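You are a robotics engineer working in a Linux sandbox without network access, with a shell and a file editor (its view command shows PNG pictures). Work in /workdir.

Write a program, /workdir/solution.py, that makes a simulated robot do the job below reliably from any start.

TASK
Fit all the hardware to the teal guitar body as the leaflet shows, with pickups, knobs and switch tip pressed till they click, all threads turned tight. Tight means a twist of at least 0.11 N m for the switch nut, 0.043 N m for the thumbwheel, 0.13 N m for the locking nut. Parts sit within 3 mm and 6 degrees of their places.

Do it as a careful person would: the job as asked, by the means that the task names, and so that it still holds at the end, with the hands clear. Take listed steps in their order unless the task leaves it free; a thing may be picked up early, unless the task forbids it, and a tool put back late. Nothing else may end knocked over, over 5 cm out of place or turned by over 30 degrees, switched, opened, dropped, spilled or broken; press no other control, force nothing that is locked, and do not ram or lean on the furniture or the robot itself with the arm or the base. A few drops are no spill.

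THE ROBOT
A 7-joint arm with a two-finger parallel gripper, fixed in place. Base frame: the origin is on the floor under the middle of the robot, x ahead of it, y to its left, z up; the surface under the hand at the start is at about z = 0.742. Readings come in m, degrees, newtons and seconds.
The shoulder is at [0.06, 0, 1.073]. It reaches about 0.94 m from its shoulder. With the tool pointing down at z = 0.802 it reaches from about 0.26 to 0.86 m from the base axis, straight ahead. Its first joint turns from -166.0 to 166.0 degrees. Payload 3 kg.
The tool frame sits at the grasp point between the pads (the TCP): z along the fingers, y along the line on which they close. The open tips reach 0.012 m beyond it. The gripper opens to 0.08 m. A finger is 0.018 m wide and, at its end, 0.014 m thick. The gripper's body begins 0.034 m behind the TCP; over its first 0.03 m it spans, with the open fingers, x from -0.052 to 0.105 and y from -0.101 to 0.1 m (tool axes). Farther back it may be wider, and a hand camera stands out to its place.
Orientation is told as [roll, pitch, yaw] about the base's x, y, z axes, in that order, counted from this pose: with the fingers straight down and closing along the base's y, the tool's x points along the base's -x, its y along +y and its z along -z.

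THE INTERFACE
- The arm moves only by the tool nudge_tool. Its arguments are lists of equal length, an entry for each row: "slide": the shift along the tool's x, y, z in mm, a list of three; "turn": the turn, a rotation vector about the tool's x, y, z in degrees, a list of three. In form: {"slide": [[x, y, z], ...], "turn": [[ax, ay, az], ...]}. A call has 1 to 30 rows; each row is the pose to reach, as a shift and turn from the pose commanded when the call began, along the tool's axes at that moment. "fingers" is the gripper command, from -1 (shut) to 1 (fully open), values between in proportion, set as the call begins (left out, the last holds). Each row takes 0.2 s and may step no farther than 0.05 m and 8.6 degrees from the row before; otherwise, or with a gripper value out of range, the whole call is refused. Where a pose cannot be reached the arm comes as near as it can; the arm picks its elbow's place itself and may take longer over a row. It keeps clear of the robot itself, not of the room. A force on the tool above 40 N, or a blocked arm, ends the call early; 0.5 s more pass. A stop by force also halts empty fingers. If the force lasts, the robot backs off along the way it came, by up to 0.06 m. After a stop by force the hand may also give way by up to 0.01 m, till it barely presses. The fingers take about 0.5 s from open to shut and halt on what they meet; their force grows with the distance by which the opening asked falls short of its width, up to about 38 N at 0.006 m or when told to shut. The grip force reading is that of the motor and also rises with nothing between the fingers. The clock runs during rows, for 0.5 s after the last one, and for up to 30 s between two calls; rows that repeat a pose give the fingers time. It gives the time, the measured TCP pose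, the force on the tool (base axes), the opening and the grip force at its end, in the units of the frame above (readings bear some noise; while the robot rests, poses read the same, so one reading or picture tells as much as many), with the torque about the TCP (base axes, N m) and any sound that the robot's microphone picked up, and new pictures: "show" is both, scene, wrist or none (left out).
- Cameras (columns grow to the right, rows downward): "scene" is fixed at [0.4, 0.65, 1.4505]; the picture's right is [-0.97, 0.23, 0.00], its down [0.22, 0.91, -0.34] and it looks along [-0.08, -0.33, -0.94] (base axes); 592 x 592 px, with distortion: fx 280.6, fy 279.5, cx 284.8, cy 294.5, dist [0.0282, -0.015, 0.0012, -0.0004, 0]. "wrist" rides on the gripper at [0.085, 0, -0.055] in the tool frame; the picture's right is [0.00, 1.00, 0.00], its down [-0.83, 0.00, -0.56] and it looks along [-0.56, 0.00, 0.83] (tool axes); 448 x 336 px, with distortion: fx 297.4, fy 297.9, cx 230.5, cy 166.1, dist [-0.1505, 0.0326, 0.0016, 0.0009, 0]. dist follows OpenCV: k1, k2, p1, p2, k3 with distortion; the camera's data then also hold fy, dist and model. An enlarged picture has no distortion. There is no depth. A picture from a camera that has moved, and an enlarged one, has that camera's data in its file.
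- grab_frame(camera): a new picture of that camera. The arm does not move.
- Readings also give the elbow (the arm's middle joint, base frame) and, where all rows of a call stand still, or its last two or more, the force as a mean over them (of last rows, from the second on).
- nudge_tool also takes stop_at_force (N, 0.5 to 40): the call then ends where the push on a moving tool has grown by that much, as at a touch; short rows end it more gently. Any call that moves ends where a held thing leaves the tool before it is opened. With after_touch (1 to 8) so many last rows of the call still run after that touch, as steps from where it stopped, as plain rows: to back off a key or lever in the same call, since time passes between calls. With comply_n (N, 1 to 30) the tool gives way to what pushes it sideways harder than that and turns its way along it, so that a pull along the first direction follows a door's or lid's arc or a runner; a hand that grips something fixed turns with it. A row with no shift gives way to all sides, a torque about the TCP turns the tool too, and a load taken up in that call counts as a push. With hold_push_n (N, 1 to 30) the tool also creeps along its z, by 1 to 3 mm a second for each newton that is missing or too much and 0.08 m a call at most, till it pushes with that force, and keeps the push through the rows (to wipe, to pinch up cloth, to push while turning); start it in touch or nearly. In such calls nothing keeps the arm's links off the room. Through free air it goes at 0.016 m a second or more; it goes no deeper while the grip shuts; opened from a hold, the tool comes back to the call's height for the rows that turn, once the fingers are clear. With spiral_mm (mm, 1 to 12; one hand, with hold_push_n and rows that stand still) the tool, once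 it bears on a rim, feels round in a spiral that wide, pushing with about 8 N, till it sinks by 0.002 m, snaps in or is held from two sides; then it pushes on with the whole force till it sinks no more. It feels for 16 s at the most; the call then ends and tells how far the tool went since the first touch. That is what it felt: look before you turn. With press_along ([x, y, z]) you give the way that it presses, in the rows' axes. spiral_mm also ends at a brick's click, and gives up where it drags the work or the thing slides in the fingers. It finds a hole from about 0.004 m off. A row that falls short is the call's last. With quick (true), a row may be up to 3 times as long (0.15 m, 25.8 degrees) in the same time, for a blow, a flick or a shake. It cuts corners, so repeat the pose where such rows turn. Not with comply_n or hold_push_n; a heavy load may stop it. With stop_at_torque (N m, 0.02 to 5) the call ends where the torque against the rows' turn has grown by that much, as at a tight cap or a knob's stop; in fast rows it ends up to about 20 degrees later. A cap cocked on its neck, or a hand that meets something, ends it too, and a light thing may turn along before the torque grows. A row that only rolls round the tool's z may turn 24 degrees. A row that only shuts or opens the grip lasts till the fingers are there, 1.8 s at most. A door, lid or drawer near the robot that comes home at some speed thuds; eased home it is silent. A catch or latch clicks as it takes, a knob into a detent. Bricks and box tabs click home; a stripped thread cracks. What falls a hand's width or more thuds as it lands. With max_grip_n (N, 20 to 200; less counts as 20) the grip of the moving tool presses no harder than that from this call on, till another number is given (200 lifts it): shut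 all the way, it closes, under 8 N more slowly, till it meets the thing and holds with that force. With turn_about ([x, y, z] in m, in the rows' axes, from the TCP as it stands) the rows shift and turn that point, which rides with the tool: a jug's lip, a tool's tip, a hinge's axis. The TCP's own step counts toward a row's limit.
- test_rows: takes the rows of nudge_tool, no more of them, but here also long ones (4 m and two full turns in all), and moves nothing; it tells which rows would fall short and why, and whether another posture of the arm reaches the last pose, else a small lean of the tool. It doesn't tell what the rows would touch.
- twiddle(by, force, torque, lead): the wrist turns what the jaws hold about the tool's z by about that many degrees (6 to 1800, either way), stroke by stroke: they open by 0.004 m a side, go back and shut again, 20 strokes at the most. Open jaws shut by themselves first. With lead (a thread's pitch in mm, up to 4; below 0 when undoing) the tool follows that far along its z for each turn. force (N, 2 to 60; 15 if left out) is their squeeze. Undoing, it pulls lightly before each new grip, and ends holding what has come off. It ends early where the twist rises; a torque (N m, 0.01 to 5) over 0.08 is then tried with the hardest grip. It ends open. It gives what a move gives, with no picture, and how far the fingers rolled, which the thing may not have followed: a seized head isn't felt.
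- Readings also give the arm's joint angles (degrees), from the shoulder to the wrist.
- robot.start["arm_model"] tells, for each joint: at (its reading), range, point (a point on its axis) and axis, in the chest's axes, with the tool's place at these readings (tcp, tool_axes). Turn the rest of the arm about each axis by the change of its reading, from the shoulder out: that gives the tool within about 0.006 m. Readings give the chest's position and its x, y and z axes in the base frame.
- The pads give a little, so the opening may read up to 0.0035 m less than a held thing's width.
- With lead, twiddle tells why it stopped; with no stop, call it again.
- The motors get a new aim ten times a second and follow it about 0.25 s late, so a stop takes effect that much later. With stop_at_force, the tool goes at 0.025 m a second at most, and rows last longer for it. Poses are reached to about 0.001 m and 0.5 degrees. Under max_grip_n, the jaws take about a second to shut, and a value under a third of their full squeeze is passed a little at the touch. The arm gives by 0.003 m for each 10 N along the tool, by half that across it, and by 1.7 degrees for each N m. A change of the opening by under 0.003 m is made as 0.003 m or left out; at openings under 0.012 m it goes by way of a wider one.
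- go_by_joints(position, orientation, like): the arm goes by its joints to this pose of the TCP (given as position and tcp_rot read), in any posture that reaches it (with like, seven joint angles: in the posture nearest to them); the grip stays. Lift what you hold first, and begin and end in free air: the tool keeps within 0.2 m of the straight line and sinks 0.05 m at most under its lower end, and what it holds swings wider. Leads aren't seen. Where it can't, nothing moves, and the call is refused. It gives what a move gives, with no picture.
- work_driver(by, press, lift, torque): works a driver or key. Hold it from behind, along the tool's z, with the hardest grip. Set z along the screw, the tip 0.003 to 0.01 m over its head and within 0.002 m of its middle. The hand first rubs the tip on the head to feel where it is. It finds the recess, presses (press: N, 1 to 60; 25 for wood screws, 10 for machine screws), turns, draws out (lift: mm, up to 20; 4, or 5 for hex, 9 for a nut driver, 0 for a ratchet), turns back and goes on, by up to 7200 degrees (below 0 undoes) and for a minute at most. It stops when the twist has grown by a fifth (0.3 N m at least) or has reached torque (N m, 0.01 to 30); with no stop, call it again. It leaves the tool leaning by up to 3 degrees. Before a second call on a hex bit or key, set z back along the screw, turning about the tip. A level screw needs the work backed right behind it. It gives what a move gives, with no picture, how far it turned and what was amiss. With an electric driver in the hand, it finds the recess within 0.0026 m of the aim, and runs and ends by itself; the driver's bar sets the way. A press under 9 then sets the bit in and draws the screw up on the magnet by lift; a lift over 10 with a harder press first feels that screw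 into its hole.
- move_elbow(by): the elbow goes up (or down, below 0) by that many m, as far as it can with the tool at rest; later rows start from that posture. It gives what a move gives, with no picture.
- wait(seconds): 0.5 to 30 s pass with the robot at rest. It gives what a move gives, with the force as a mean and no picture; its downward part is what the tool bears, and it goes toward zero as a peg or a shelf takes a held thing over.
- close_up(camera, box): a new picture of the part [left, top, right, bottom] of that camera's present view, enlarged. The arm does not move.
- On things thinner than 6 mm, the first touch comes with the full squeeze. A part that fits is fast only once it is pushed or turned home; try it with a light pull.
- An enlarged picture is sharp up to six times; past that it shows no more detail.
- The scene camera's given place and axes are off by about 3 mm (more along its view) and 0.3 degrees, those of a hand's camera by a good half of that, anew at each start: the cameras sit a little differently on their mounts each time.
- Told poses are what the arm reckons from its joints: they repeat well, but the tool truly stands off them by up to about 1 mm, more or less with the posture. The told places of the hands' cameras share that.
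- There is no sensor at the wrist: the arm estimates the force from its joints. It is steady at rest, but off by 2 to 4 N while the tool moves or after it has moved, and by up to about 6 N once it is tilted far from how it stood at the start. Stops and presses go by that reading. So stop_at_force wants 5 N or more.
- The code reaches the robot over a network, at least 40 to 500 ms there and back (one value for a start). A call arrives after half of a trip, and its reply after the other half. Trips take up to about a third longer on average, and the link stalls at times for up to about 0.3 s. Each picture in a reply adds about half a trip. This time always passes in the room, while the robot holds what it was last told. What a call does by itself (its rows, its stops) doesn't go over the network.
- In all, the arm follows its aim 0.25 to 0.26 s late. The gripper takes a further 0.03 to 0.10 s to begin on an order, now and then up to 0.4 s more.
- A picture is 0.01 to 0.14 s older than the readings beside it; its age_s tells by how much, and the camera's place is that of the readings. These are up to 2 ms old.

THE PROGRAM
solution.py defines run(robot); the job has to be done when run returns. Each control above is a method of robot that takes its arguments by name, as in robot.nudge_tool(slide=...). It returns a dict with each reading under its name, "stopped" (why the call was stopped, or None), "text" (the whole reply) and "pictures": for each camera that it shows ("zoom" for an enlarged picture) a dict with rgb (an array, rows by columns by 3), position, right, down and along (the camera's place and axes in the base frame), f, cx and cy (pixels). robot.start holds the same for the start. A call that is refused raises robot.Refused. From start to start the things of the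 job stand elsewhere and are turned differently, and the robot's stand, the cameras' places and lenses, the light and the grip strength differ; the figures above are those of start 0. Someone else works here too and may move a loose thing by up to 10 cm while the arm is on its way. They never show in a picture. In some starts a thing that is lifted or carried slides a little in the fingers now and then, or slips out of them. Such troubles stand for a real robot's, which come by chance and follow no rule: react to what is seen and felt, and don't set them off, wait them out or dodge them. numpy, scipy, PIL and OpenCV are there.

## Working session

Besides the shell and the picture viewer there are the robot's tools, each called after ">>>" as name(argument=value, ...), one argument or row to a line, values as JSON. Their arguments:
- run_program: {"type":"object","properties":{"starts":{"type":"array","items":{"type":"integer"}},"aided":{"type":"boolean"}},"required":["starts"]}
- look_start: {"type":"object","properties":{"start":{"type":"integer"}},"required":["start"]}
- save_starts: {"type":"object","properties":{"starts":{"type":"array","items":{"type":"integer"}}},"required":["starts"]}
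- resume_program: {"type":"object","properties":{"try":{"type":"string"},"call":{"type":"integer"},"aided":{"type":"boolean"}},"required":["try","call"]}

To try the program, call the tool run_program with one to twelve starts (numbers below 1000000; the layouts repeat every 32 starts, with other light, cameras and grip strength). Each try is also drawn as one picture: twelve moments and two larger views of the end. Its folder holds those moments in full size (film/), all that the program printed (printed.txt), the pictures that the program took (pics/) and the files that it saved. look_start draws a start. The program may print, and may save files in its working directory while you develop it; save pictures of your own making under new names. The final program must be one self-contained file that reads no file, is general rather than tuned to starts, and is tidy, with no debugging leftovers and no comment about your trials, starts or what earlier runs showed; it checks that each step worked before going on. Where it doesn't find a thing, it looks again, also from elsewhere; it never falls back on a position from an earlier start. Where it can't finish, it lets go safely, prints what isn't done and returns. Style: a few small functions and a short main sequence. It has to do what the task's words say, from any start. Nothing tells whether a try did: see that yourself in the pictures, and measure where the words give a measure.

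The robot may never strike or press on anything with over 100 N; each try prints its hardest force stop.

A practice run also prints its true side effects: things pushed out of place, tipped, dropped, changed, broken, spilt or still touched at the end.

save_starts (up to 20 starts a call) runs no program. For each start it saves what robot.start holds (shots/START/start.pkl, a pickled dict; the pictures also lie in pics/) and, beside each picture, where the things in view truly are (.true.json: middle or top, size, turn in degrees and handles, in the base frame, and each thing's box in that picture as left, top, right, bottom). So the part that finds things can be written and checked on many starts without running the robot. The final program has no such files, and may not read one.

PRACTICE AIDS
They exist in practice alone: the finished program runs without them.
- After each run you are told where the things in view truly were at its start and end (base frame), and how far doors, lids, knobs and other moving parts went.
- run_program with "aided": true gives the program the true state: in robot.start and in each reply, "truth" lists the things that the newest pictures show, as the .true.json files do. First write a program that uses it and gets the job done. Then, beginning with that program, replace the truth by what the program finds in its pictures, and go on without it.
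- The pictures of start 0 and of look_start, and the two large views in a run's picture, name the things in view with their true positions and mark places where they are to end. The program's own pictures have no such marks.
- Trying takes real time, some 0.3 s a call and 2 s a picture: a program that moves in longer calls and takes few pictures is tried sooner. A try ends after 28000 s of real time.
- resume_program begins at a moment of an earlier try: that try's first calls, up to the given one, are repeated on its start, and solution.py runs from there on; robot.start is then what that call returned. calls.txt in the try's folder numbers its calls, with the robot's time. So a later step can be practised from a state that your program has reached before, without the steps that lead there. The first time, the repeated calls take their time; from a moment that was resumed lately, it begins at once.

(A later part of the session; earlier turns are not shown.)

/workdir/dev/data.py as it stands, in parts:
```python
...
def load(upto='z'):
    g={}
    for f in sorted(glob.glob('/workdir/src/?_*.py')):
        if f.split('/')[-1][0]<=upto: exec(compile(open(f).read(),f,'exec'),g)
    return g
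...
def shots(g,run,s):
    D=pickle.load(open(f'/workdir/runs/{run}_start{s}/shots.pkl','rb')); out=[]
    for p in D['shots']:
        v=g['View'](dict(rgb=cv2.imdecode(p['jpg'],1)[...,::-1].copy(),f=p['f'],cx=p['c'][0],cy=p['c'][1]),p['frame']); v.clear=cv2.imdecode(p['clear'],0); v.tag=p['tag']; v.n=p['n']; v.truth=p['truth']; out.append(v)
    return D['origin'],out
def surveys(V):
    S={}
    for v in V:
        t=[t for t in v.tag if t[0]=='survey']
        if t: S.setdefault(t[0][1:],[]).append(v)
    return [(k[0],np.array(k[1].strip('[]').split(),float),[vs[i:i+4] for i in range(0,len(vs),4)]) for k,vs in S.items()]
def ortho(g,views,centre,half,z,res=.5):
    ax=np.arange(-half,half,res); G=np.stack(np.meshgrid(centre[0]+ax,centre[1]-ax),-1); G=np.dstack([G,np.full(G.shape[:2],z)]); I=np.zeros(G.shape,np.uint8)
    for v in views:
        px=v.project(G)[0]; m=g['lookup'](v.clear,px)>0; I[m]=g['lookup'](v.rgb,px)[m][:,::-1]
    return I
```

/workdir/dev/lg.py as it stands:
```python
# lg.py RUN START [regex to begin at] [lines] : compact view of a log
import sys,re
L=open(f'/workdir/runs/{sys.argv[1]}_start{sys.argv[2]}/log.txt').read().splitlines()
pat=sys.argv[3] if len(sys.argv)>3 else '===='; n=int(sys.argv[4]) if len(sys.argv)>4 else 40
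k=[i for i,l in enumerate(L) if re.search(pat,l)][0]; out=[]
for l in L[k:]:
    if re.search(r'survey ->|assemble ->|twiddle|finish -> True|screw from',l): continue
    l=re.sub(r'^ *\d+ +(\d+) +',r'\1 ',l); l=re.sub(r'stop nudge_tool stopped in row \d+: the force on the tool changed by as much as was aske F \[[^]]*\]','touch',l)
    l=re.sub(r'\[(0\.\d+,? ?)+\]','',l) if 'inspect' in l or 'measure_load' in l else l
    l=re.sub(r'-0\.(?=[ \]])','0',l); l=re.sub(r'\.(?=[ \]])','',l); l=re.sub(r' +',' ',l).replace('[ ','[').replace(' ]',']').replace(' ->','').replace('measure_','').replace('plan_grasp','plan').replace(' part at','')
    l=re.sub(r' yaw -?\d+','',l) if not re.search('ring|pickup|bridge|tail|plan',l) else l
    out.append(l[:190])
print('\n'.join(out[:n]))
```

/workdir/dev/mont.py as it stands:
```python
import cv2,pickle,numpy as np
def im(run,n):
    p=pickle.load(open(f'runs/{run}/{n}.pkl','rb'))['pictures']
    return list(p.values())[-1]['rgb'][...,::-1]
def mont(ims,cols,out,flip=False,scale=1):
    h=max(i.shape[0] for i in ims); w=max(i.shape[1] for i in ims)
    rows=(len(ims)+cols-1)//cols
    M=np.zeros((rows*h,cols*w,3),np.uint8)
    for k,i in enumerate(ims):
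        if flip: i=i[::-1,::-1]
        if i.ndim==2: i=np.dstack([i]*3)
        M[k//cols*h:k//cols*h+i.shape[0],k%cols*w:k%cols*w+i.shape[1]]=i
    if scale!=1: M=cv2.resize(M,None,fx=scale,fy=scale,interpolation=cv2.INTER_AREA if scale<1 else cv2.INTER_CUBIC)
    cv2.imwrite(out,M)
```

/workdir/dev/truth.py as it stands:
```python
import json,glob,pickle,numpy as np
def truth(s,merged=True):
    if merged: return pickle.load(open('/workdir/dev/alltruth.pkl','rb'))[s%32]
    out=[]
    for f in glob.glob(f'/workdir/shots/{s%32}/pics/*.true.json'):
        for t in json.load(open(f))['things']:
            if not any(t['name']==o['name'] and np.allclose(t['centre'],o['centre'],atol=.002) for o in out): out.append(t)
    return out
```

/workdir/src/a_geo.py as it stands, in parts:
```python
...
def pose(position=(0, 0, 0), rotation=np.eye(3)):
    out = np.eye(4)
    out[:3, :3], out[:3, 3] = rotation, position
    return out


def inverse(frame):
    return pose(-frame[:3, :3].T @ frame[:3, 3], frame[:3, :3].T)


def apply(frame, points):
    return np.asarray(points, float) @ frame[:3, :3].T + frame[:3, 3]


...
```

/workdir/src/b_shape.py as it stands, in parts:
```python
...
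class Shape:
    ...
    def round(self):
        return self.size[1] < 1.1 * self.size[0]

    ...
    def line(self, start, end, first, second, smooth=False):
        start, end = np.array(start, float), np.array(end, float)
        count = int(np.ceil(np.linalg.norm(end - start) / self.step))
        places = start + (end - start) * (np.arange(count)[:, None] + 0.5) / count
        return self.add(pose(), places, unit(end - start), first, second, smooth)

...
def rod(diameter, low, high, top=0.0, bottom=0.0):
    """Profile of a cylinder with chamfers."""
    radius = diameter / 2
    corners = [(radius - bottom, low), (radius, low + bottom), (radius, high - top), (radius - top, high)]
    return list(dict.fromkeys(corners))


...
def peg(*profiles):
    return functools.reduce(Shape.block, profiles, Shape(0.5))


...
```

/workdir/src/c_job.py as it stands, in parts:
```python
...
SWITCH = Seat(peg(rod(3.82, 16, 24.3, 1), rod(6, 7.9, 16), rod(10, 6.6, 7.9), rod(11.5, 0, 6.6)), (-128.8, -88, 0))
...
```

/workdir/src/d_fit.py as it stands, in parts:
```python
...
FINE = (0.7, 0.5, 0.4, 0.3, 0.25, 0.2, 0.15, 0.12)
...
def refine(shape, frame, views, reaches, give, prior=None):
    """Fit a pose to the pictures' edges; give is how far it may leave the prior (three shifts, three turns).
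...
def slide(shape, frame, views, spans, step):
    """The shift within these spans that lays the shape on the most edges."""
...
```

View /workdir/v/a.png

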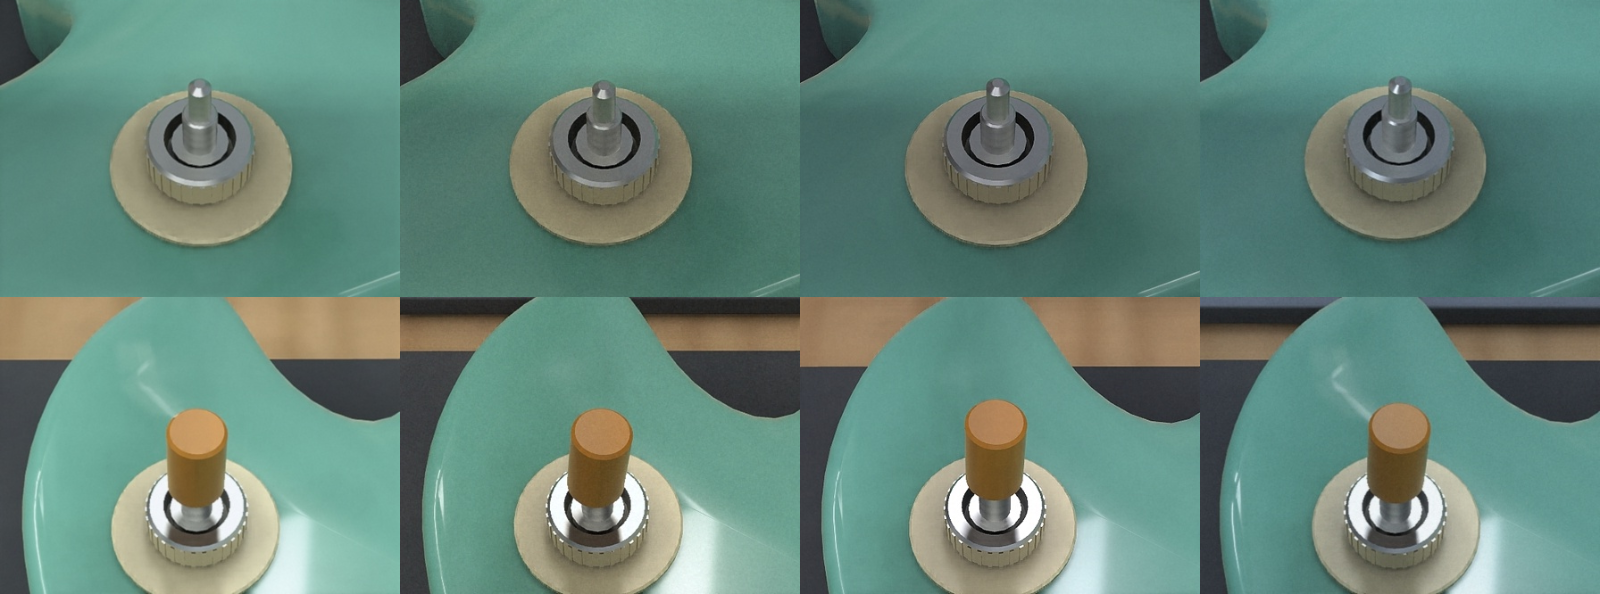

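```bash
cd /workdir/dev; cat > t26.py <<'E'
from data import *
g=load(); globals().update(g)
lever=peg(rod(3.82, 16, 24.3, 1), rod(6, 9.5, 16))
for s in (3,8,55,62,37,44):
    o,V=shots(g,'020',s)
    for what,sel in (('bare',lambda v:'washer' in str(v.tag[0:1]) and any(t[0]=='measure_seat' for t in v.tag)),('nut on',lambda v:'switch nut' in str(v.tag[0:1]) and any(t[0]=='finish' for t in v.tag))):
        vs=[v for v in V if sel(v)][-2:]
        gs=slide(lever,pose(SWITCH.spot),vs,(3,3,5),.5); sup,f=refine(lever,gs,vs,FINE,(3,3,3,.1,.1,.1)); print(s,what,round(sup,2),f[:3,3],end=' | ')
    print()
E
python3 t26.py; cd ..; for s in 37 62 55 3 53 59 8 15 31 22 44; do echo -n "$s: "; sed -n '/==== switch tip/,/==== volume/p' runs/020_start$s/log.txt | tail -9 | grep -E "stop|snap|lower|inspect" | sed -E 's/ +/ /g; s/score.*\] \[-/[-/; s/tilt.*//; s/stop touch at//' | tr '\n' ';' | cut -c1-330; echo; done
```

```text
3 bare 0.47 [-127.54  -89.15    0.39] | 3 nut on 0.44 [-127.57  -90.08    0.62] | 
8 bare 0.49 [-127.42  -89.56   -0.35] | 8 nut on 0.46 [-127.07  -90.25   -0.07] | 
55 bare 0.5 [-129.57  -88.55   -0.01] | 55 nut on 0.49 [-129.8   -89.42    0.18] | 
62 bare 0.46 [-127.81  -89.26    0.17] | 62 nut on 0.41 [-127.64  -89.41    0.12] | 
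37 bare 0.48 [-128.74  -89.08   -0.02] | 37 nut on 0.45 [-128.55  -90.08    0.44] | 
44 bare 0.48 [-128.74  -88.31   -0.32] | 44 nut on 0.44 [-128.63  -88.83    0.37] | 
37:  1748 816  [-129. -88.9 37.9]; 1748 816 lower -> True w 9.5 part at [-129. -88.8 27. ] ; 1750 817 heard snap; 1750 817  [-129. -88.6 33.8]; 1758 823 inspect -> switch tip True [-128.6 -89.6 25.2] ;

62:  3256 1430  [-127.9 -88.9 44.1]; 3258 1431 heard snap; 3258 1431  [-127.9 -89.1 37.6]; 3258 1431 lower -> True w 9.4 part at [-127.8 -89.1 27.3] ; 3270 1438 inspect -> switch tip True [-127.5 -89.1 27.1] ;

55:  1764 714 heard snap; 1764 714  [-129.8 -89.5 39.5]; 1764 714 lower -> True w 9.2 part at [-129.7 -89. 26.7] ; 1780 722 inspect -> switch tip True [-129.7 -89.3 27.4] ;

3:  1707 756  [-127.4 -88.8 43.6]; 1709 757 heard snap; 1710 758 lower -> True w 9.5 part at [-127.4 -89.4 25.3] ; 1720 765 inspect -> switch tip True [-127.4 -89.8 25.5] ;

53:  1664 851  [-128.1 -89.1 38.5]; 1664 851 lower -> True w 9.6 part at [-128. -88.4 27.6] ; 1667 852 heard snap; 1667 852  [-128.1 -88.9 35.6]; 1674 858 inspect -> switch tip True [-127.9 -88.9 24.9] ;

59:  1884 1086  [-127.9 -88.9 43.6]; 1886 1087 heard snap; 1886 1088 lower -> True w 9.4 part at [-128. -89.1 25.4] ; 1895 1095 inspect -> switch tip True [-127.8 -89.3 25.3] ;

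8:  1355 676  [-127.4 -88.7 44.1]; 1357 677 heard snap; 1358 678 lower -> True w 9.5 part at [-127.1 -89.6 24.5] ; 1366 685 inspect -> switch tip True [-127. -89.6 24.8] ;

15:  1532 661  [-128.2 -87.8 43. ]; 1534 662 heard snap; 1535 663 lower -> True w 9.3 part at [-128.1 -87.7 24.7] ; 1545 670 inspect -> switch tip True [-127.8 -87.9 25. ] ;

31:  1358 688  [-128.1 -89.7 41.8]; 1360 689 heard snap; 1361 690 lower -> True w 9.3 part at [-128.2 -89.6 24.1] ; 1369 697 inspect -> switch tip True [-128.3 -90.2 24.5] ;

22:  1842 1015  [-128.1 -87.4 41.5]; 1842 1015 lower -> True w 9.6 part at [-128.2 -87.9 29.9] ; 1845 1016 heard snap; 1845 1016  [-128. -86.3 32.9]; 1853 1022 inspect -> switch tip True [-127.4 -88.3 25.6] ;

44:  1466 778  [-128.6 -88.5 44.7]; 1468 779 heard snap; 1469 780 lower -> True w 9.4 part at [-128.8 -88.8 25. ] ; 1477 787 inspect -> switch tip True [-128.4 -88.5 25. ] ;
```

```bash
cd /workdir; python3 - <<'E'
import json
d=json.load(open('shots/0/pics/000_scene.true.json')); print({k:(v if k!='things' else len(v)) for k,v in d.items()}); print({k for t in d['things'] for k in t})
E
ls runs/020_start55/film start0 start0/pics; cd dev; python3 - <<'E'
from data import *
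g=load(); globals().update(g)
for s in (55,62,3):
    o,V=shots(g,'020',s); last=None
    for v in V:
        T=v.truth['things'] if isinstance(v.truth,dict) else v.truth
        row=[(t['centre'],t['foot_top_z'],t['tilt']) for t in T if t['name']=='switch tip' and t['centre'][2]>.8 and t['centre'][2]<.815]
        if row and str(row)!=last: print(s,v.n,row); last=str(row)
E
```

```text
{'time_s': 0.0, 'things': 16}
{'foot_top_z', 'box', 'name', 'tilt', 'centre', 'size', 'yaw'}
runs/020_start55/film:
00_0s.png
01_41s.png
02_116s.png
03_196s.png
04_277s.png
05_475s.png
06_660s.png
07_1050s.png
08_1236s.png
09_1445s.png
10_1780s.png
11_2061s.png

start0:
pics

start0/pics:
000_scene.json
000_scene.png
000_wrist.json
000_wrist.png
55 720 [([0.24, 0.436, 0.811], [0.802, 0.82], 1)]
62 1436 [([0.136, 0.47, 0.811], [0.802, 0.819], 2)]
62 1466 [([0.135, 0.47, 0.811], [0.802, 0.819], 2)]
3 763 [([0.206, 0.47, 0.808], [0.8, 0.817], 1)]
```

View /workdir/runs/020_start55/film.png

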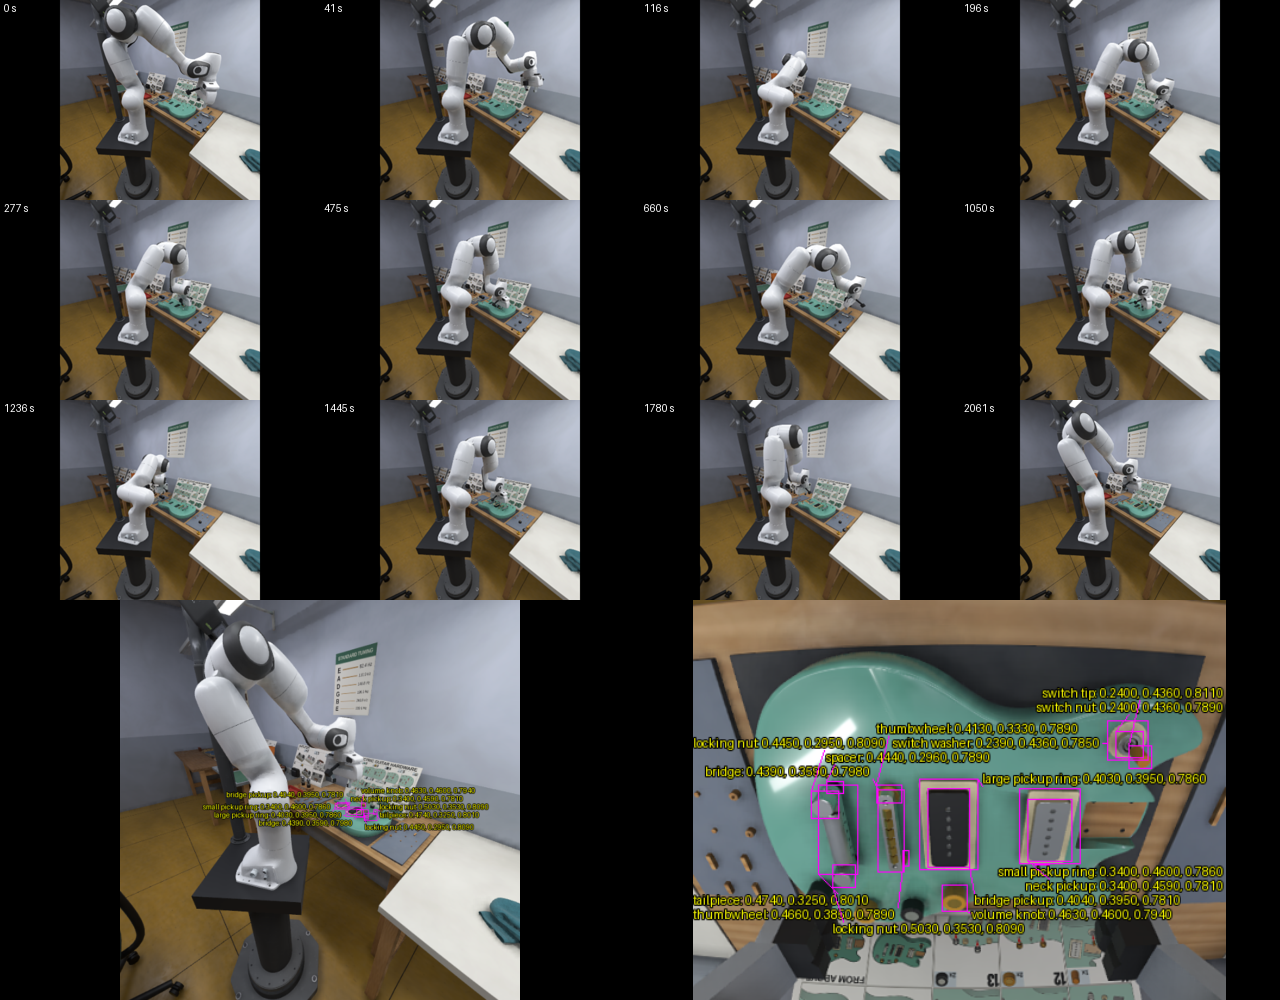

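```bash
cd /workdir; python3 dev/lg.py 020 62 '==== spacer \(115, -41' 60 | cut -c1-170; echo; python3 dev/lg.py 020 59 '==== spacer \(115, -41' 30 | cut -c1-170
```

```text
221 assemble ==== spacer (115, -41, 0)
225 seat (115, -41, 0) off [0.6 -0.4 0.2].0 [0.37]
225 survey [273 295]
247 inspect spacer False score 0.63 [] [272.6 295.6 -40.3] tilt 4 [spacer err [0.1 0.9 -1.9] tilt 0]
247 survey [273 296]
271 inspect spacer False score 0.62 [] [272.8 295.5 -39.8] tilt 5 [spacer err [0.3 0.9 -1.4] tilt 0]
271 survey [273 296]
297 inspect spacer False score 0.14 [119.3 154.5 -15.2] tilt 77 [no truth]
304 inspect spacer False score 0.07 [218 70 -8.3] tilt 60 [no truth]
310 inspect spacer False score 0.18 [218 86.6 -8.4] tilt 60 [no truth]
316 inspect spacer False score 0.08 [267.7 78.6 -35] tilt 100 [no truth]
316 survey [320 -55]
337 survey [320 165]
339 unwind [163.8, -34.7, -104.8, 125.4, -43.3, 53.6, 29.3] [53.1, 9.6, 2.8, 128.5, -0.7, 41.9, 0.6]
365 inspect spacer False score 0.06 [312.7 131.5 -35.7] tilt 97 [no truth]
365 survey [-320 165]
387 survey [-320 -55]
407 survey [0 -55]
430 unwind [163.8, -34.3, -104.8, 125.6, -43.0, 53.3, 29.5] [53.7, 9.6, 2.2, 128.6, -0.5, 41.7, 0.6]
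437 inspect spacer False score 0.11 [27.4 -35.4 -0.2] tilt 77 [no truth]
443 inspect spacer False score 0.11 [-67.2 -28.6 -5.7] tilt 102 [no truth]
449 inspect spacer False score 0.10 [26.4 7.9 2.9] tilt 64 [no truth]
455 inspect spacer False score 0.09 [26.2 -16.8 3.1] tilt 63 [no truth]
455 survey [0 60]
482 inspect spacer False score 0.09 [-66.9 26.4 -4.3] tilt 15 [no truth]
488 inspect spacer False score 0.06 [40 138.1 -9.7] tilt 90 [no truth]
488 survey [-540 -55]
509 survey [540 -55]
513 unwind [118.3, 21.4, -63.5, 127.3, 27.3, 45.9, -18.9] [53.0, 9.6, 2.9, 128.4, -0.5, 42.1, 0.3]
539 inspect spacer False score 0.06 [649.1 -82.9 -23] tilt 64 [no truth]
539 survey [540 165]
566 inspect spacer False score 0.14 [403.6 147.9 -31.4] tilt 70 yaw -113 [bridge err [24.9 -6.8 6] tilt 90 yaw -163]
566 assemble TROUBLE it was not found
566 assemble ==== tailpiece (115, 41, 0)
570 inspect tailpiece True score 0.41 [440.6 28 -35.7] tilt 0 yaw 57 [tailpiece err [0.2 -0.3 0.7] tilt 0 yaw 57]
570 plan cost 18 lean 0 yaw 147 open 25 [0 0 7] axis [0 0 0] depths [0 0 0] reach -32
575 pick True shut 17.4 w 17.4 [440 27.6 -1] tilt 1
577 load [-1 0 9.5] axis [0.3 -0.4 0] was [-0.2 0 7.9] w 17.4 [tailpiece err [-0.1 0.3 0.1] tilt 0 yaw 0]
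580 lower True w 17.4 [115.6 -0.5 17.8] tilt 0 place [115.7 -0.5 0.4]
586 inspect tailpiece True score 0.53 [115.9 -1 13.7] tilt 7 yaw 0 [tailpiece err [0 0.2 0.2] tilt 6 yaw 0]
586 finish False
590 inspect tailpiece True score 0.53 [115.9 -1.1 13.7] tilt 7 yaw 0 [tailpiece err [0 0.1 0.1] tilt 6 yaw 0]
590 plan cost 7 lean 7 yaw 90 open 25 [0 0 7] axis [0 0 0] depths [0 0 0] reach -3
595 pick True shut 17.4 w 17.4 [116.1 -1.1 49.2] tilt 7
597 load [0 0 6.9] axis [1.4 -0.1 0] was [0.1 0 6.7] w 17.4 [tailpiece err [0.6 -0.1 -0.1] tilt 1 yaw 0]
600 lower True w 17.4 [115.1 -0.4 17.5] tilt 0 place [115.7 -0.5 0.4]
606 inspect tailpiece True score 0.50 [115.8 -1.1 13.6] tilt 7 yaw 0 [tailpiece err [-0.1 0 0.1] tilt 7 yaw 0]
606 finish False
608 unwind [23.8, 11.4, 32.3, 128.3, -9.2, 42.3, 6.3] [51.9, 9.6, 4.0, 128.6, -0.6, 41.7, 0.3]
612 inspect tailpiece True score 0.53 [115.9 -1 13.5] tilt 7 yaw 0 [tailpiece err [0 0.2 0] tilt 7 yaw 0]
612 plan cost 7 lean 7 yaw 90 open 25 [0 0 7] axis [0 0 0] depths [0 0 0] reach -2
618 pick True shut 17.4 w 17.4 [115.9 -1.8 47.9] tilt 7
620 load [-0.4 0 7.3] axis [1.1 -0.1 0] was [-0.2 0 7.3] w 17.4 [tailpiece err [0.4 0.7 -0.7] tilt 1 yaw 0]
623 stop touch at [115.5 -0.4 33.2]
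624 lower True w 17.4 [115.4 -0.3 17.4] tilt 0 place [115.7 -0.5 0.4]
631 inspect tailpiece True score 0.51 [116.1 -1 13.7] tilt 7 yaw 0 [tailpiece err tilt 6 yaw 0]
631 finish False
635 inspect tailpiece True score 0.54 [115.9 -0.9 13.6] tilt 7 yaw 0 [tailpiece err [0 0.2 0.1] tilt 6 yaw 0]
635 plan cost 7 lean 7 yaw 90 open 25 [0 0 7] axis [0 0 0] depths [0 0 0] reach -2
640 pick True shut 17.4 w 17.4 [115.6 -1.2 49] tilt 7

214 assemble ==== spacer (115, -41, 0)
218 seat (115, -41, 0) off [1.1 -1.2 0.8].0 [0.32]
221 inspect spacer False score 0.62 [] [246.4 258.2 -39.7] tilt 4 [spacer err [-0.2 0.6 -1.9] tilt 0]
221 survey [246 258]
247 inspect spacer False score 0.13 [91.3 155.2 -14.3] tilt 99 [no truth]
253 inspect spacer False score 0.15 [307.9 129.5 -36.4] tilt 84 [no truth]
260 inspect spacer False score 0.13 [267.2 129.4 -35.9] tilt 91 [no truth]
266 inspect spacer False score 0.12 [148.8 143.7 -15] tilt 101 [no truth]
266 survey [320 -55]
292 inspect spacer False score 0.08 [240.2 38.9 -36] tilt 27 [no truth]
294 unwind [-0.7, 13.4, 45.1, 128.6, -14.1, 42.5, 10.2] [40.9, 9.7, 3.3, 128.5, -1.1, 41.9, 1.0]
300 inspect spacer False score 0.08 [239.7 -11.1 -35.6] tilt 29 [no truth]
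300 survey [320 165]
324 inspect spacer False score 0.63 [] [246.3 258.2 -39.6] tilt 4 [spacer err [-0.3 0.5 -1.9] tilt 0]
324 survey [246 258]
328 unwind [12.2, 11.4, 32.1, 128.2, -9.5, 42.7, 6.8] [41.6, 9.7, 2.6, 128.4, -0.6, 42.0, 0.5]
354 inspect spacer False score 0.10 [375.8 17.7 -30.7] tilt 87 [locking nut err [-6.1 -0.3 3] tilt 130]
354 survey [-320 165]
381 inspect spacer False score 0.17 [-324.4 18.1 -23.3] tilt 67 [no truth]
381 survey [-320 -55]
401 survey [0 -55]
428 inspect spacer False score 0.09 [26.6 -26.1 4.2] tilt 59 [no truth]
428 survey [0 60]
454 inspect spacer False score 0.20 [-68.5 -32.3 -7.7] tilt 76 [no truth]
456 unwind [7.1, 12.1, 37.3, 128.2, -10.7, 42.8, 7.7] [40.9, 9.7, 3.2, 128.5, -0.8, 41.8, 0.5]
462 inspect spacer False score 0.08 [-67.9 27.6 -6.1] tilt 99 [no truth]
469 inspect spacer False score 0.08 [-65.2 16.3 5.6] tilt 74 [no truth]
469 survey [-540 -55]
490 survey [540 -55]
494 unwind [24.6, 10.2, 19.6, 128.6, -4.7, 41.9, 3.5] [41.3, 9.6, 2.8, 128.5, -0.4, 41.9, 0.2]
```

```bash
cd /workdir; for s in 62 59 17; do grep -E "survey" runs/020_start$s/log.txt | head -8 | sed -n 3,4p | cut -c1-700; done; python3 dev/lg.py 020 17 '==== spacer \(115, -41' 40 | cut -c1-170
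```

```text
    46   29  survey [320 165]
    86   49  survey -> cpu 24 clutter 9562 spacer 0.62 [273 295 -40] 2; thumbwheel 0.61 [241  36 -27] 1; spacer 0.61 [353  25 -32] 2; locking nut 0.57 [292  24 -30] 1; bridge 0.42 [379 156 -38] 89; tailpiece 0.39 [380  35 -29] 11; bridge pickup 0.34 [190 111 -29] 91; neck pickup 0.25 [216 118 -27] 93; spacer 0.22 [311 132 -36] 96; spacer 0.22 [268  79 -35] 100; washer 0.19 [365 170 -15] 89; small ring 0.18 [380 206 -22] 92; small ring 0.18 [380  87 -22] 93
    31   30  survey [320 165]
    58   50  survey -> cpu 24 clutter 11227 spacer 0.62 [246 258 -40] 4; thumbwheel 0.60 [241  36 -27] 3; tailpiece 0.52 [289  83 -22] 0; washer 0.49 [219 207 -19] 87; bridge 0.39 [294 178 -33] 8; bridge pickup 0.35 [189 111 -28] 89; washer 0.23 [375  48 -15] 100; spacer 0.22 [311 132 -35] 97; large ring 0.21 [380 189 -19] 91
    31   28  survey [320 165]
    61   48  survey -> cpu 23 clutter 10980 spacer 0.64 [249 290 -38] 1; thumbwheel 0.59 [241  35 -25] 2; tailpiece 0.59 [283  94 -26] 21; locking nut 0.53 [286 236 -36] 1; bridge 0.53 [348 148 -30] 1; bridge pickup 0.35 [190 111 -28] 89; tone knob 0.26 [211  14 -34] 89; spacer 0.24 [268  88 -33] 95; small ring 0.22 [380 101 -21] 93; tone knob 0.20 [299  85 -22] 68; spacer 0.19 [311 129 -35] 96; small ring 0.18 [380 198 -21] 92
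214 assemble ==== spacer (115, -41, 0)
218 seat (115, -41, 0) off [0.9 -0.2 -0.6].0 [0.37]
221 inspect spacer False score 0.64 [] [248.7 290.2 -38.3] tilt 1 [spacer err tilt 0]
221 survey [249 290]
247 inspect spacer False score 0.05 [98.7 153.9 -16.9] tilt 75 [no truth]
253 inspect spacer False score 0.19 [267.2 86.9 -32.3] tilt 92 yaw -10 [tailpiece err [-16.1 -5.5 -7.3] tilt 24 yaw -179]
259 inspect spacer False score 0.06 [241.5 37.5 -33.8] tilt 14 [no truth]
259 survey [320 -55]
281 unwind [-24.4, 27.3, 70.3, 126.6, -35.1, 49.2, 24.0] [41.2, 9.5, 2.7, 128.5, -0.6, 42.1, 0.4]
287 inspect spacer False score 0.07 [240.6 -11.3 -33.9] tilt 30 [no truth]
287 survey [320 165]
312 inspect spacer True score 0.65 [248.2 290.1 -39.1] tilt 0 [spacer err [-0.2 0.5 -0.2] tilt 0]
312 plan none
312 drag [248.2 290.1 -39.1] tilt 0
312 touch_down [212.3 257.1 -9] lean 43 depths [138.2 143.1 591.1] reach -45
313 stop touch at [211.6 218 20.1]
315 unwind [6.3, 12.1, 37.9, 128.2, -11.2, 42.6, 7.9] [41.5, 9.6, 2.5, 128.4, -0.7, 42.2, 0.6]
316 stop touch at [212.1 218.3 20.9]
316 travel MISSED [212.3 257.1 16] at [212.1 218.3 20.9] joints [9.0, 49.9, 20.3, 92.7, 45.5, 38.4, -96.2]
316 touch_down False
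317 drag [248.2 290.1 -39.1] tilt 0
317 inspect spacer False score 0.65 [] [248.2 290.1 -39.1] tilt 0 [spacer err [-0.2 0.5 -0.2] tilt 0]
317 survey [248 290]
343 inspect spacer False score 0.18 [267.5 79.2 -32.1] tilt 93 yaw 15 [tailpiece err [-15.9 -13.2 -7.1] tilt 24 yaw -179]
346 unwind [82.7, 12.4, -38.8, 128.2, 11.0, 42.6, -7.5] [42.1, 9.5, 1.8, 128.3, -0.2, 42.2, 0.1]
352 inspect spacer False score 0.11 [96.4 156.3 -12.7] tilt 97 [no truth]
358 inspect spacer False score 0.16 [272 87.1 -10.1] tilt 88 yaw 56 [tailpiece err [-11.3 -5.3 14.9] tilt 24 yaw -179]
364 inspect spacer False score 0.09 [310.9 129.2 -34.9] tilt 63 [no truth]
364 survey [320 -55]
391 inspect spacer False score 0.08 [240.7 -11.2 -34] tilt 31 [no truth]
391 survey [320 165]
393 unwind [-20.5, 23.0, 65.8, 127.1, -29.2, 46.9, 20.1] [41.7, 9.5, 2.3, 128.5, -0.8, 42.1, 0.5]
418 inspect spacer True score 0.61 [248.1 290 -39.1] tilt 0 [spacer err [-0.2 0.3 -0.2] tilt 0]
418 plan none
418 drag [248.1 290 -39.1] tilt 0
418 touch_down [212.2 256.9 -8.9] lean 43 depths [138.2 143.1 591.1] reach -45
419 stop touch at [212.6 218.2 20]
421 unwind [22.6, 10.5, 21.6, 128.1, -5.8, 42.4, 4.5] [41.2, 9.6, 2.7, 128.3, -0.6, 42.2, 0.3]
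422 stop touch at [212.6 218.1 20.6]
422 travel MISSED [212.2 256.9 16.1] at [212.6 218.1 20.6] joints [9.0, 49.8, 20.3, 92.8, 45.4, 38.2, -95.9]
```

```bash
cd /workdir; python3 dev/lg.py 020 3 'drag' 26 | cut -c1-190; grep -n "find_body ->" runs/020_start3/log.txt | cut -c1-200; for s in 37 55 53 22 44 8 15 31; do grep -A7 -E "^ +[0-9]+ +[0-9]+ +drag \[" runs/020_start$s/log.txt | grep -E "drag|touch_down \[|inspect|stop" | sed -E 's/^ +[0-9]+ +//; s/ +/ /g' | cut -c1-150 | sed "s/^/$s: /"; done | head -70
```

```text
385 drag [260.6 268.7 -35.7] tilt 0
385 touch_down [256.2 221.7 -14.9] lean 16 depths [0 0 588.3] reach -16
387 stop touch at [257.9 222 46.1]
390 unwind [39.5, 10.3, 10.5, 127.2, -2.8, 43.5, 2.4] [46.2, 9.6, 3.4, 128.5, -0.8, 42.0, 0.6]
391 stop touch at [257.1 216.6 23.7]
391 travel MISSED [256.2 221.7 10.1] at [257.1 216.6 23.7] joints [22.0, 60.9, 12.4, 63.8, 6.1, 59.7, -110.5]
391 touch_down False
393 drag [260.6 268.7 -35.7] tilt 0
398 inspect locking nut True score 0.42 [260.7 268.6 -35.7] tilt 0 [locking nut err [0 0.3 0.3] tilt 0]
398 plan none
398 drag [260.7 268.6 -35.7] tilt 0
398 touch_down [256.3 221.6 -14.9] lean 16 depths [0 0 588.3] reach -16
400 stop touch at [257 220.7 26.9]
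401 stop stopped in row 2: the force on the tool passed its limit at 40 N (the at [257.6 221.5 30.1]
402 stop touch at [258.4 222 30.1]
402 travel MISSED [256.3 221.6 10.1] at [258.4 222 30.1] joints [19.5, 61.6, 16.7, 62.8, 1.6, 59.6, -108.8]
402 touch_down False
404 drag [260.7 268.6 -35.7] tilt 0
409 inspect locking nut True score 0.42 [260.4 268.5 -35.7] tilt 0 [locking nut err [-0.4 0.3 0.2] tilt 0]
409 plan none
409 drag [260.4 268.5 -35.7] tilt 0
409 touch_down [249.8 222.7 -14.4] lean 40 depths [0 0 0] reach -17
413 stop touch at [249.7 221.7 -13.5]
413 touch_down True
417 drag [259.6 226.7 -35.7] tilt 0
422 inspect locking nut True score 0.41 [259.7 233.5 -35.5] tilt 0 [locking nut err [-0.5 -0.1 0.5] tilt 0]
5:    15    8  find_body -> [358.9 442.9 783. ] tilt 0 yaw -45 support 0.76 cast [-4.  2.  7.] shoulder [ 103.6 -524.3  290. ]
37: 257 drag [246.8 266.8 -38.3] tilt 0 yaw -25
37: 257 touch_down [246.3 219.8 -18.9] lean 32 yaw 180 depths [ 0. 0. 601.7] reach -26
37: 261 stop touch at [246.2 219.7 -18.2]
37: 265 drag -> [258. 224.3 -38.3] tilt 0 yaw -25
37: 269 inspect -> spacer True score 0.64 [0.76, 0.76, 0.67] [258.1 225.1 -38.5] tilt 0 yaw -50 [spacer err [-0.4 0.4 -0.1] tilt 0 yaw 83]
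37: 273 stop touch at [267.7 220.9 -20.6]
55: 231 drag [251.5 263.1 -38.5] tilt 0 yaw -25
55: 231 touch_down [239. 217.8 -19.1] lean 32 yaw 165 depths [ 0. 10.3 74.5] reach -13
55: 234 stop touch at [239.2 218.9 -18.1]
55: 238 drag -> [263.3 219. -38.5] tilt 0 yaw -25
55: 242 inspect -> spacer True score 0.66 [0.76, 0.76, 0.67] [262.5 219.2 -38.3] tilt 0 yaw -43 [spacer err [-0.9 0.2 0.6] tilt 0 yaw -62]
53: 348 drag [284.8 287.3 -39. ] tilt 0 yaw 26
53: 348 touch_down [331.8 287.7 -19.5] lean 32 yaw 90 depths [0. 0. 0.2] reach 3
53: 351 stop touch at [331.9 288.1 -18.7]
53: 355 drag -> [296.7 243.9 -39. ] tilt 0 yaw 26
53: 361 inspect -> spacer True score 0.60 [0.73, 0.73, 0.61] [296. 244.1 -38.6] tilt 0 yaw 16 [spacer err [ 1.2 -0.4 0.1] tilt 0 yaw 19]
53: 560 drag [-285.8 225.8 -31.1] tilt 0 yaw 87
53: 560 touch_down [-333.3 206.6 2.1] lean 41 yaw 288 depths [ 0. 0. 10.3] reach -4
53: 563 stop touch at [-333.3 207.3 2.3]
53: 567 drag -> [-297.4 182.7 -31.1] tilt 0 yaw 87
53: 571 inspect -> bridge pickup True score 0.75 [0.32, 0.57, 0.76, 0.25, 0.64, 0.0] [-296.6 183. -31.2] tilt 0 yaw 80 [bridge pickup err [ 0.3 0.7 -0.5] 
53: 760 drag [-398. 28.7 -38.9] tilt 90 yaw 146
53: 760 touch_down [-374.5 -12. -21.7] lean 0 yaw 30 depths [0. 0. 0.] reach -17
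53: 763 stop touch at [-376.8 -10.9 -22. ]
53: 764 stop stopped in row 4: the force on the tool passed its limit at 40 N (the at [-376.1 -7.6 -22. ]
53: 765 drag -> [-397.3 32. -38.9] tilt 90 yaw 146
53: 771 inspect -> switch tip True score 0.46 [0.58, 0.46, 0.47, 0.47, 0.42, 0.02] [-400.4 30.7 -38.9] tilt 90 yaw 147 [switch tip err [ 0.9 -0.1 -0.2] ti
53: 792 drag [-400.3 30.7 -38.9] tilt 90 yaw -32
53: 792 touch_down [-376.8 -10. -21.7] lean 0 yaw 30 depths [0. 0. 0.] reach -16
53: 795 stop touch at [-377.2 -9.7 -21.2]
53: 797 drag -> [-356.5 42.4 -38.9] tilt 90 yaw -32
53: 803 inspect -> switch tip True score 0.46 [0.03, 0.57, 0.02, 0.48, 0.52, 0.18] [-379.2 42.8 -38.8] tilt 87 yaw -51 [switch tip err [ 1.2 -0.1 -0.1] ti
22: 550 drag [ 93.5 149.7 -44.9] tilt 101 yaw -97
22: 550 touch_down [ 46.5 155.9 -23.4] lean 8 yaw 90 depths [23.9 28.9 43.7] reach -36
22: 553 stop touch at [ 46.4 156.8 1. ]
22: 554 drag -> [ 93.5 149.7 -44.9] tilt 101 yaw -97
22: 554 inspect -> bridge False score 0.31 [] [ 93.5 149.7 -44.9] tilt 101 yaw -97 [no truth]
22: 811 drag [-281.4 242.6 -29.6] tilt 0 yaw 26
22: 811 touch_down [-332.2 236.3 3.7] lean 41 yaw 93 depths [ 0. 0. 45.4] reach 18
22: 820 drag -> [-281.4 242.6 -29.6] tilt 0 yaw 26
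```

```bash
cd /workdir; grep -E "survey ->" runs/020_start22/log.txt | head -2 | cut -c1-600; python3 dev/lg.py 020 22 '==== locking nut \(115, -41' 42 | cut -c1-170; cd dev; python3 - <<'E'
from data import *
g=load(); globals().update(g)
o,V=shots(g,'020',22); print(apply(inverse(o),np.array([680,433,746.])))
S=surveys(V); n,c,G=S[1]
cv2.imwrite('/workdir/v/a.png',np.hstack([ortho(g,gr,(310,190),100,-35,.45) for gr in G]))
E
```

```text
    30   27  survey -> cpu 16 clutter 5390 tone knob 0.66 [ 258 -124  -30] 1; spacer 0.66 [304   6 -33] 1; tone knob 0.64 [319 -68 -30] 0; spacer 0.62 [ 316 -161  -42] 0; thumbwheel 0.60 [240  36 -29] 2; volume knob 0.56 [ 365 -140  -34] 29; thumbwheel 0.54 [240 -14 -29] 2; locking nut 0.54 [ 254 -183  -40] 3; locking nut 0.48 [356 -44 -31] 5; volume knob 0.36 [258 -68 -31] 1; large ring 0.28 [378 -21 -19] 93; bridge pickup 0.24 [202 -29 -27] 94; bridge pickup 0.22 [202  78 -27] 94; neck pickup 0.22 [361  89 -10] 89; spacer 0.17 [266  81 -35] 97; spacer 0.17 [315  81 -37] 97
    58   47  survey -> cpu 24 clutter 9542 spacer 0.66 [304   6 -33] 1; thumbwheel 0.60 [240  36 -29] 2; tailpiece 0.49 [337 127 -32] 10; washer 0.32 [222 203 -19] 86; tone knob 0.26 [210  62 -28] 93; small ring 0.25 [379  88 -19] 92; washer 0.23 [281 216 -29] 87; tone knob 0.23 [359 122 -23] 65; spacer 0.22 [318 132 -36] 110; spacer 0.21 [270 131 -35] 98; spacer 0.20 [267  78 -36] 104; large ring 0.20 [403  53 -33] 28; neck pickup 0.19 [347  40 -26] 90
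359 assemble ==== locking nut (115, -41, 0)
363 inspect locking nut True score 0.43 [356.8 -44.5 -27.4] tilt 0 [locking nut err [0.8 -0.5 0.7] tilt 0]
363 plan cost 15 lean 0 yaw 10 open 25 [0 0 13] axis [0 0 0] depths [0 0 0] reach -23
368 pick True shut 17.0 w 17.0 [356.6 -44.9 7] tilt 1
371 load [1.3 -0.1 13.9] axis [0.4 0.9 0] was [0.6 0 13.3] w 16.9 [locking nut err [0.8 -0.3 0] tilt 1]
374 stop touch at [115.1 -40.7 46]
374 lower True w 16.9 [115.1 -41.8 32.1] tilt 0 place [115.6 -41.4 0.6]
400 screw True
405 inspect locking nut True score 0.36 [116.4 -41.5 26.1] tilt 0 [locking nut err [0.8 -0.1 0.2] tilt 0]
405 assemble ==== bridge (66, 37, 0)
405 survey [320 -55]
431 inspect bridge False score 0.25 [383.4 -112.7 -36.1] tilt 100 yaw 178 [no truth]
431 survey [320 165]
457 inspect bridge False score 0.22 [367.3 50.6 -33.6] tilt 4 yaw -0 [no truth]
457 survey [-320 165]
459 unwind [11.3, 13.3, 43.9, 128.2, -13.9, 42.7, 9.9] [52.3, 9.6, 2.6, 128.5, -0.9, 41.9, 0.7]
479 survey [-320 -55]
500 survey [0 -55]
521 survey [0 60]
550 inspect bridge True score 0.31 [93.5 149.7 -44.9] tilt 101 yaw -97 [no truth]
550 plan none
550 drag [93.5 149.7 -44.9] tilt 101
550 touch_down [46.5 155.9 -23.4] lean 8 depths [23.9 28.9 43.7] reach -36
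553 stop touch at [46.4 156.8 1]
553 touch_down False
554 drag [93.5 149.7 -44.9] tilt 101
554 inspect bridge False score 0.31 [] [93.5 149.7 -44.9] tilt 101 yaw -97 [no truth]
554 survey [320 -55]
574 survey [320 165]
576 unwind [161.0, -39.5, -102.0, 125.0, -48.3, 56.8, 32.3] [52.8, 9.7, 2.0, 128.4, -0.3, 42.0, 0.1]
596 survey [-320 165]
618 survey [-320 -55]
638 survey [0 -55]
658 survey [0 60]
660 unwind [4.4, 15.4, 50.8, 128.0, -17.0, 43.5, 11.9] [51.8, 9.7, 3.1, 128.4, -1.1, 42.1, 1.1]
687 inspect bridge False score 0.22 [44.4 156.2 -29.7] tilt 77 yaw 89 [no truth]
687 survey [-540 -55]
707 survey [540 -55]
729 survey [540 165]
732 unwind [121.0, 25.1, -67.6, 127.0, 31.8, 47.8, -22.1] [52.0, 9.8, 2.8, 128.1, -0.6, 42.4, 0.6]
760 inspect bridge False score 0.21 [389.2 275.7 -35] tilt 94 yaw 173 [no truth]
760 assemble TROUBLE it was not found
[283.   219.65 -37.07]
```

View /workdir/v/a.png

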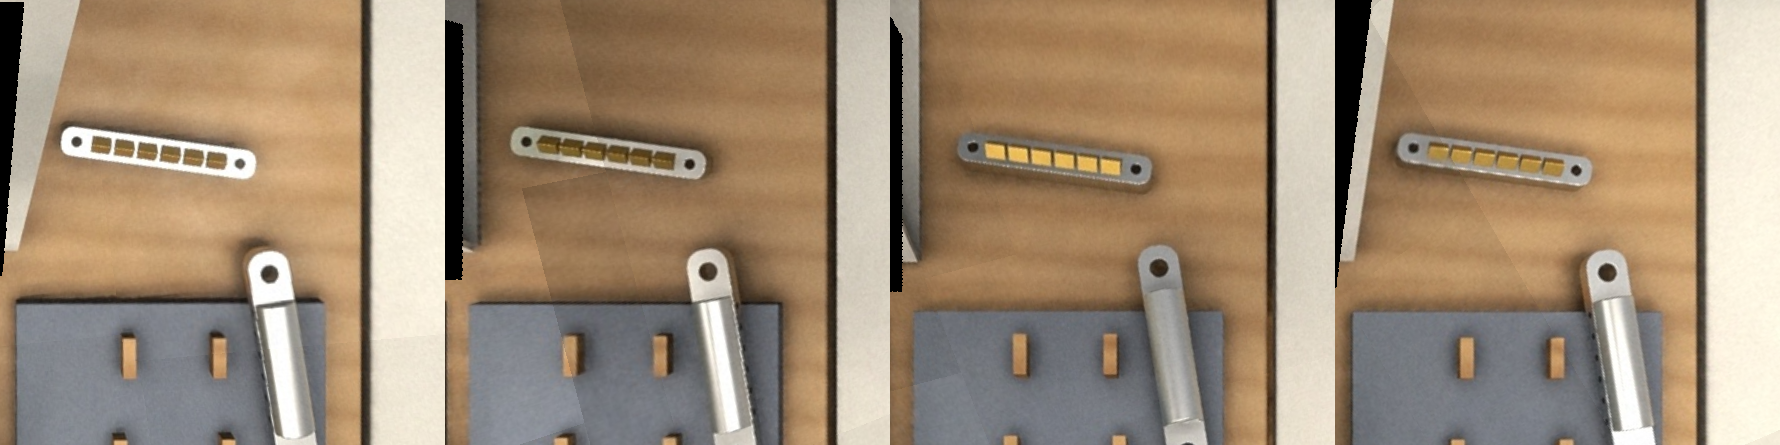

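```bash
cd /workdir/dev; cat > t27.py <<'E'
from data import *
g=load(); globals().update(g)
ims=[]
for s in (37,62,55,3,53,59,8,15,17,31,22,44):
    o,V=shots(g,'020',s); S=surveys(V); n,c,G=S[1]
    gr=max(G,key=lambda vs:vs[0].eye[0])
    for v in gr: v.clear[4:-4,4:-4]=1
    I=ortho(g,gr,(250,250),100,-43,.5)
    for x in (209,): cv2.line(I,(int((x-150)/.5),0),(int((x-150)/.5),400),(0,0,255),1)
    for y in (168,322,331): cv2.line(I,(0,int((350-y)/.5)),(400,int((350-y)/.5)),(0,0,255),1)
    cv2.putText(I,str(s),(330,380),0,1,(0,255,0),2); ims.append(I)
cv2.imwrite('/workdir/v/a.png',np.vstack([np.hstack(ims[k:k+4]) for k in (0,4,8)]))
E
python3 t27.py
```

```text
(no output)
```

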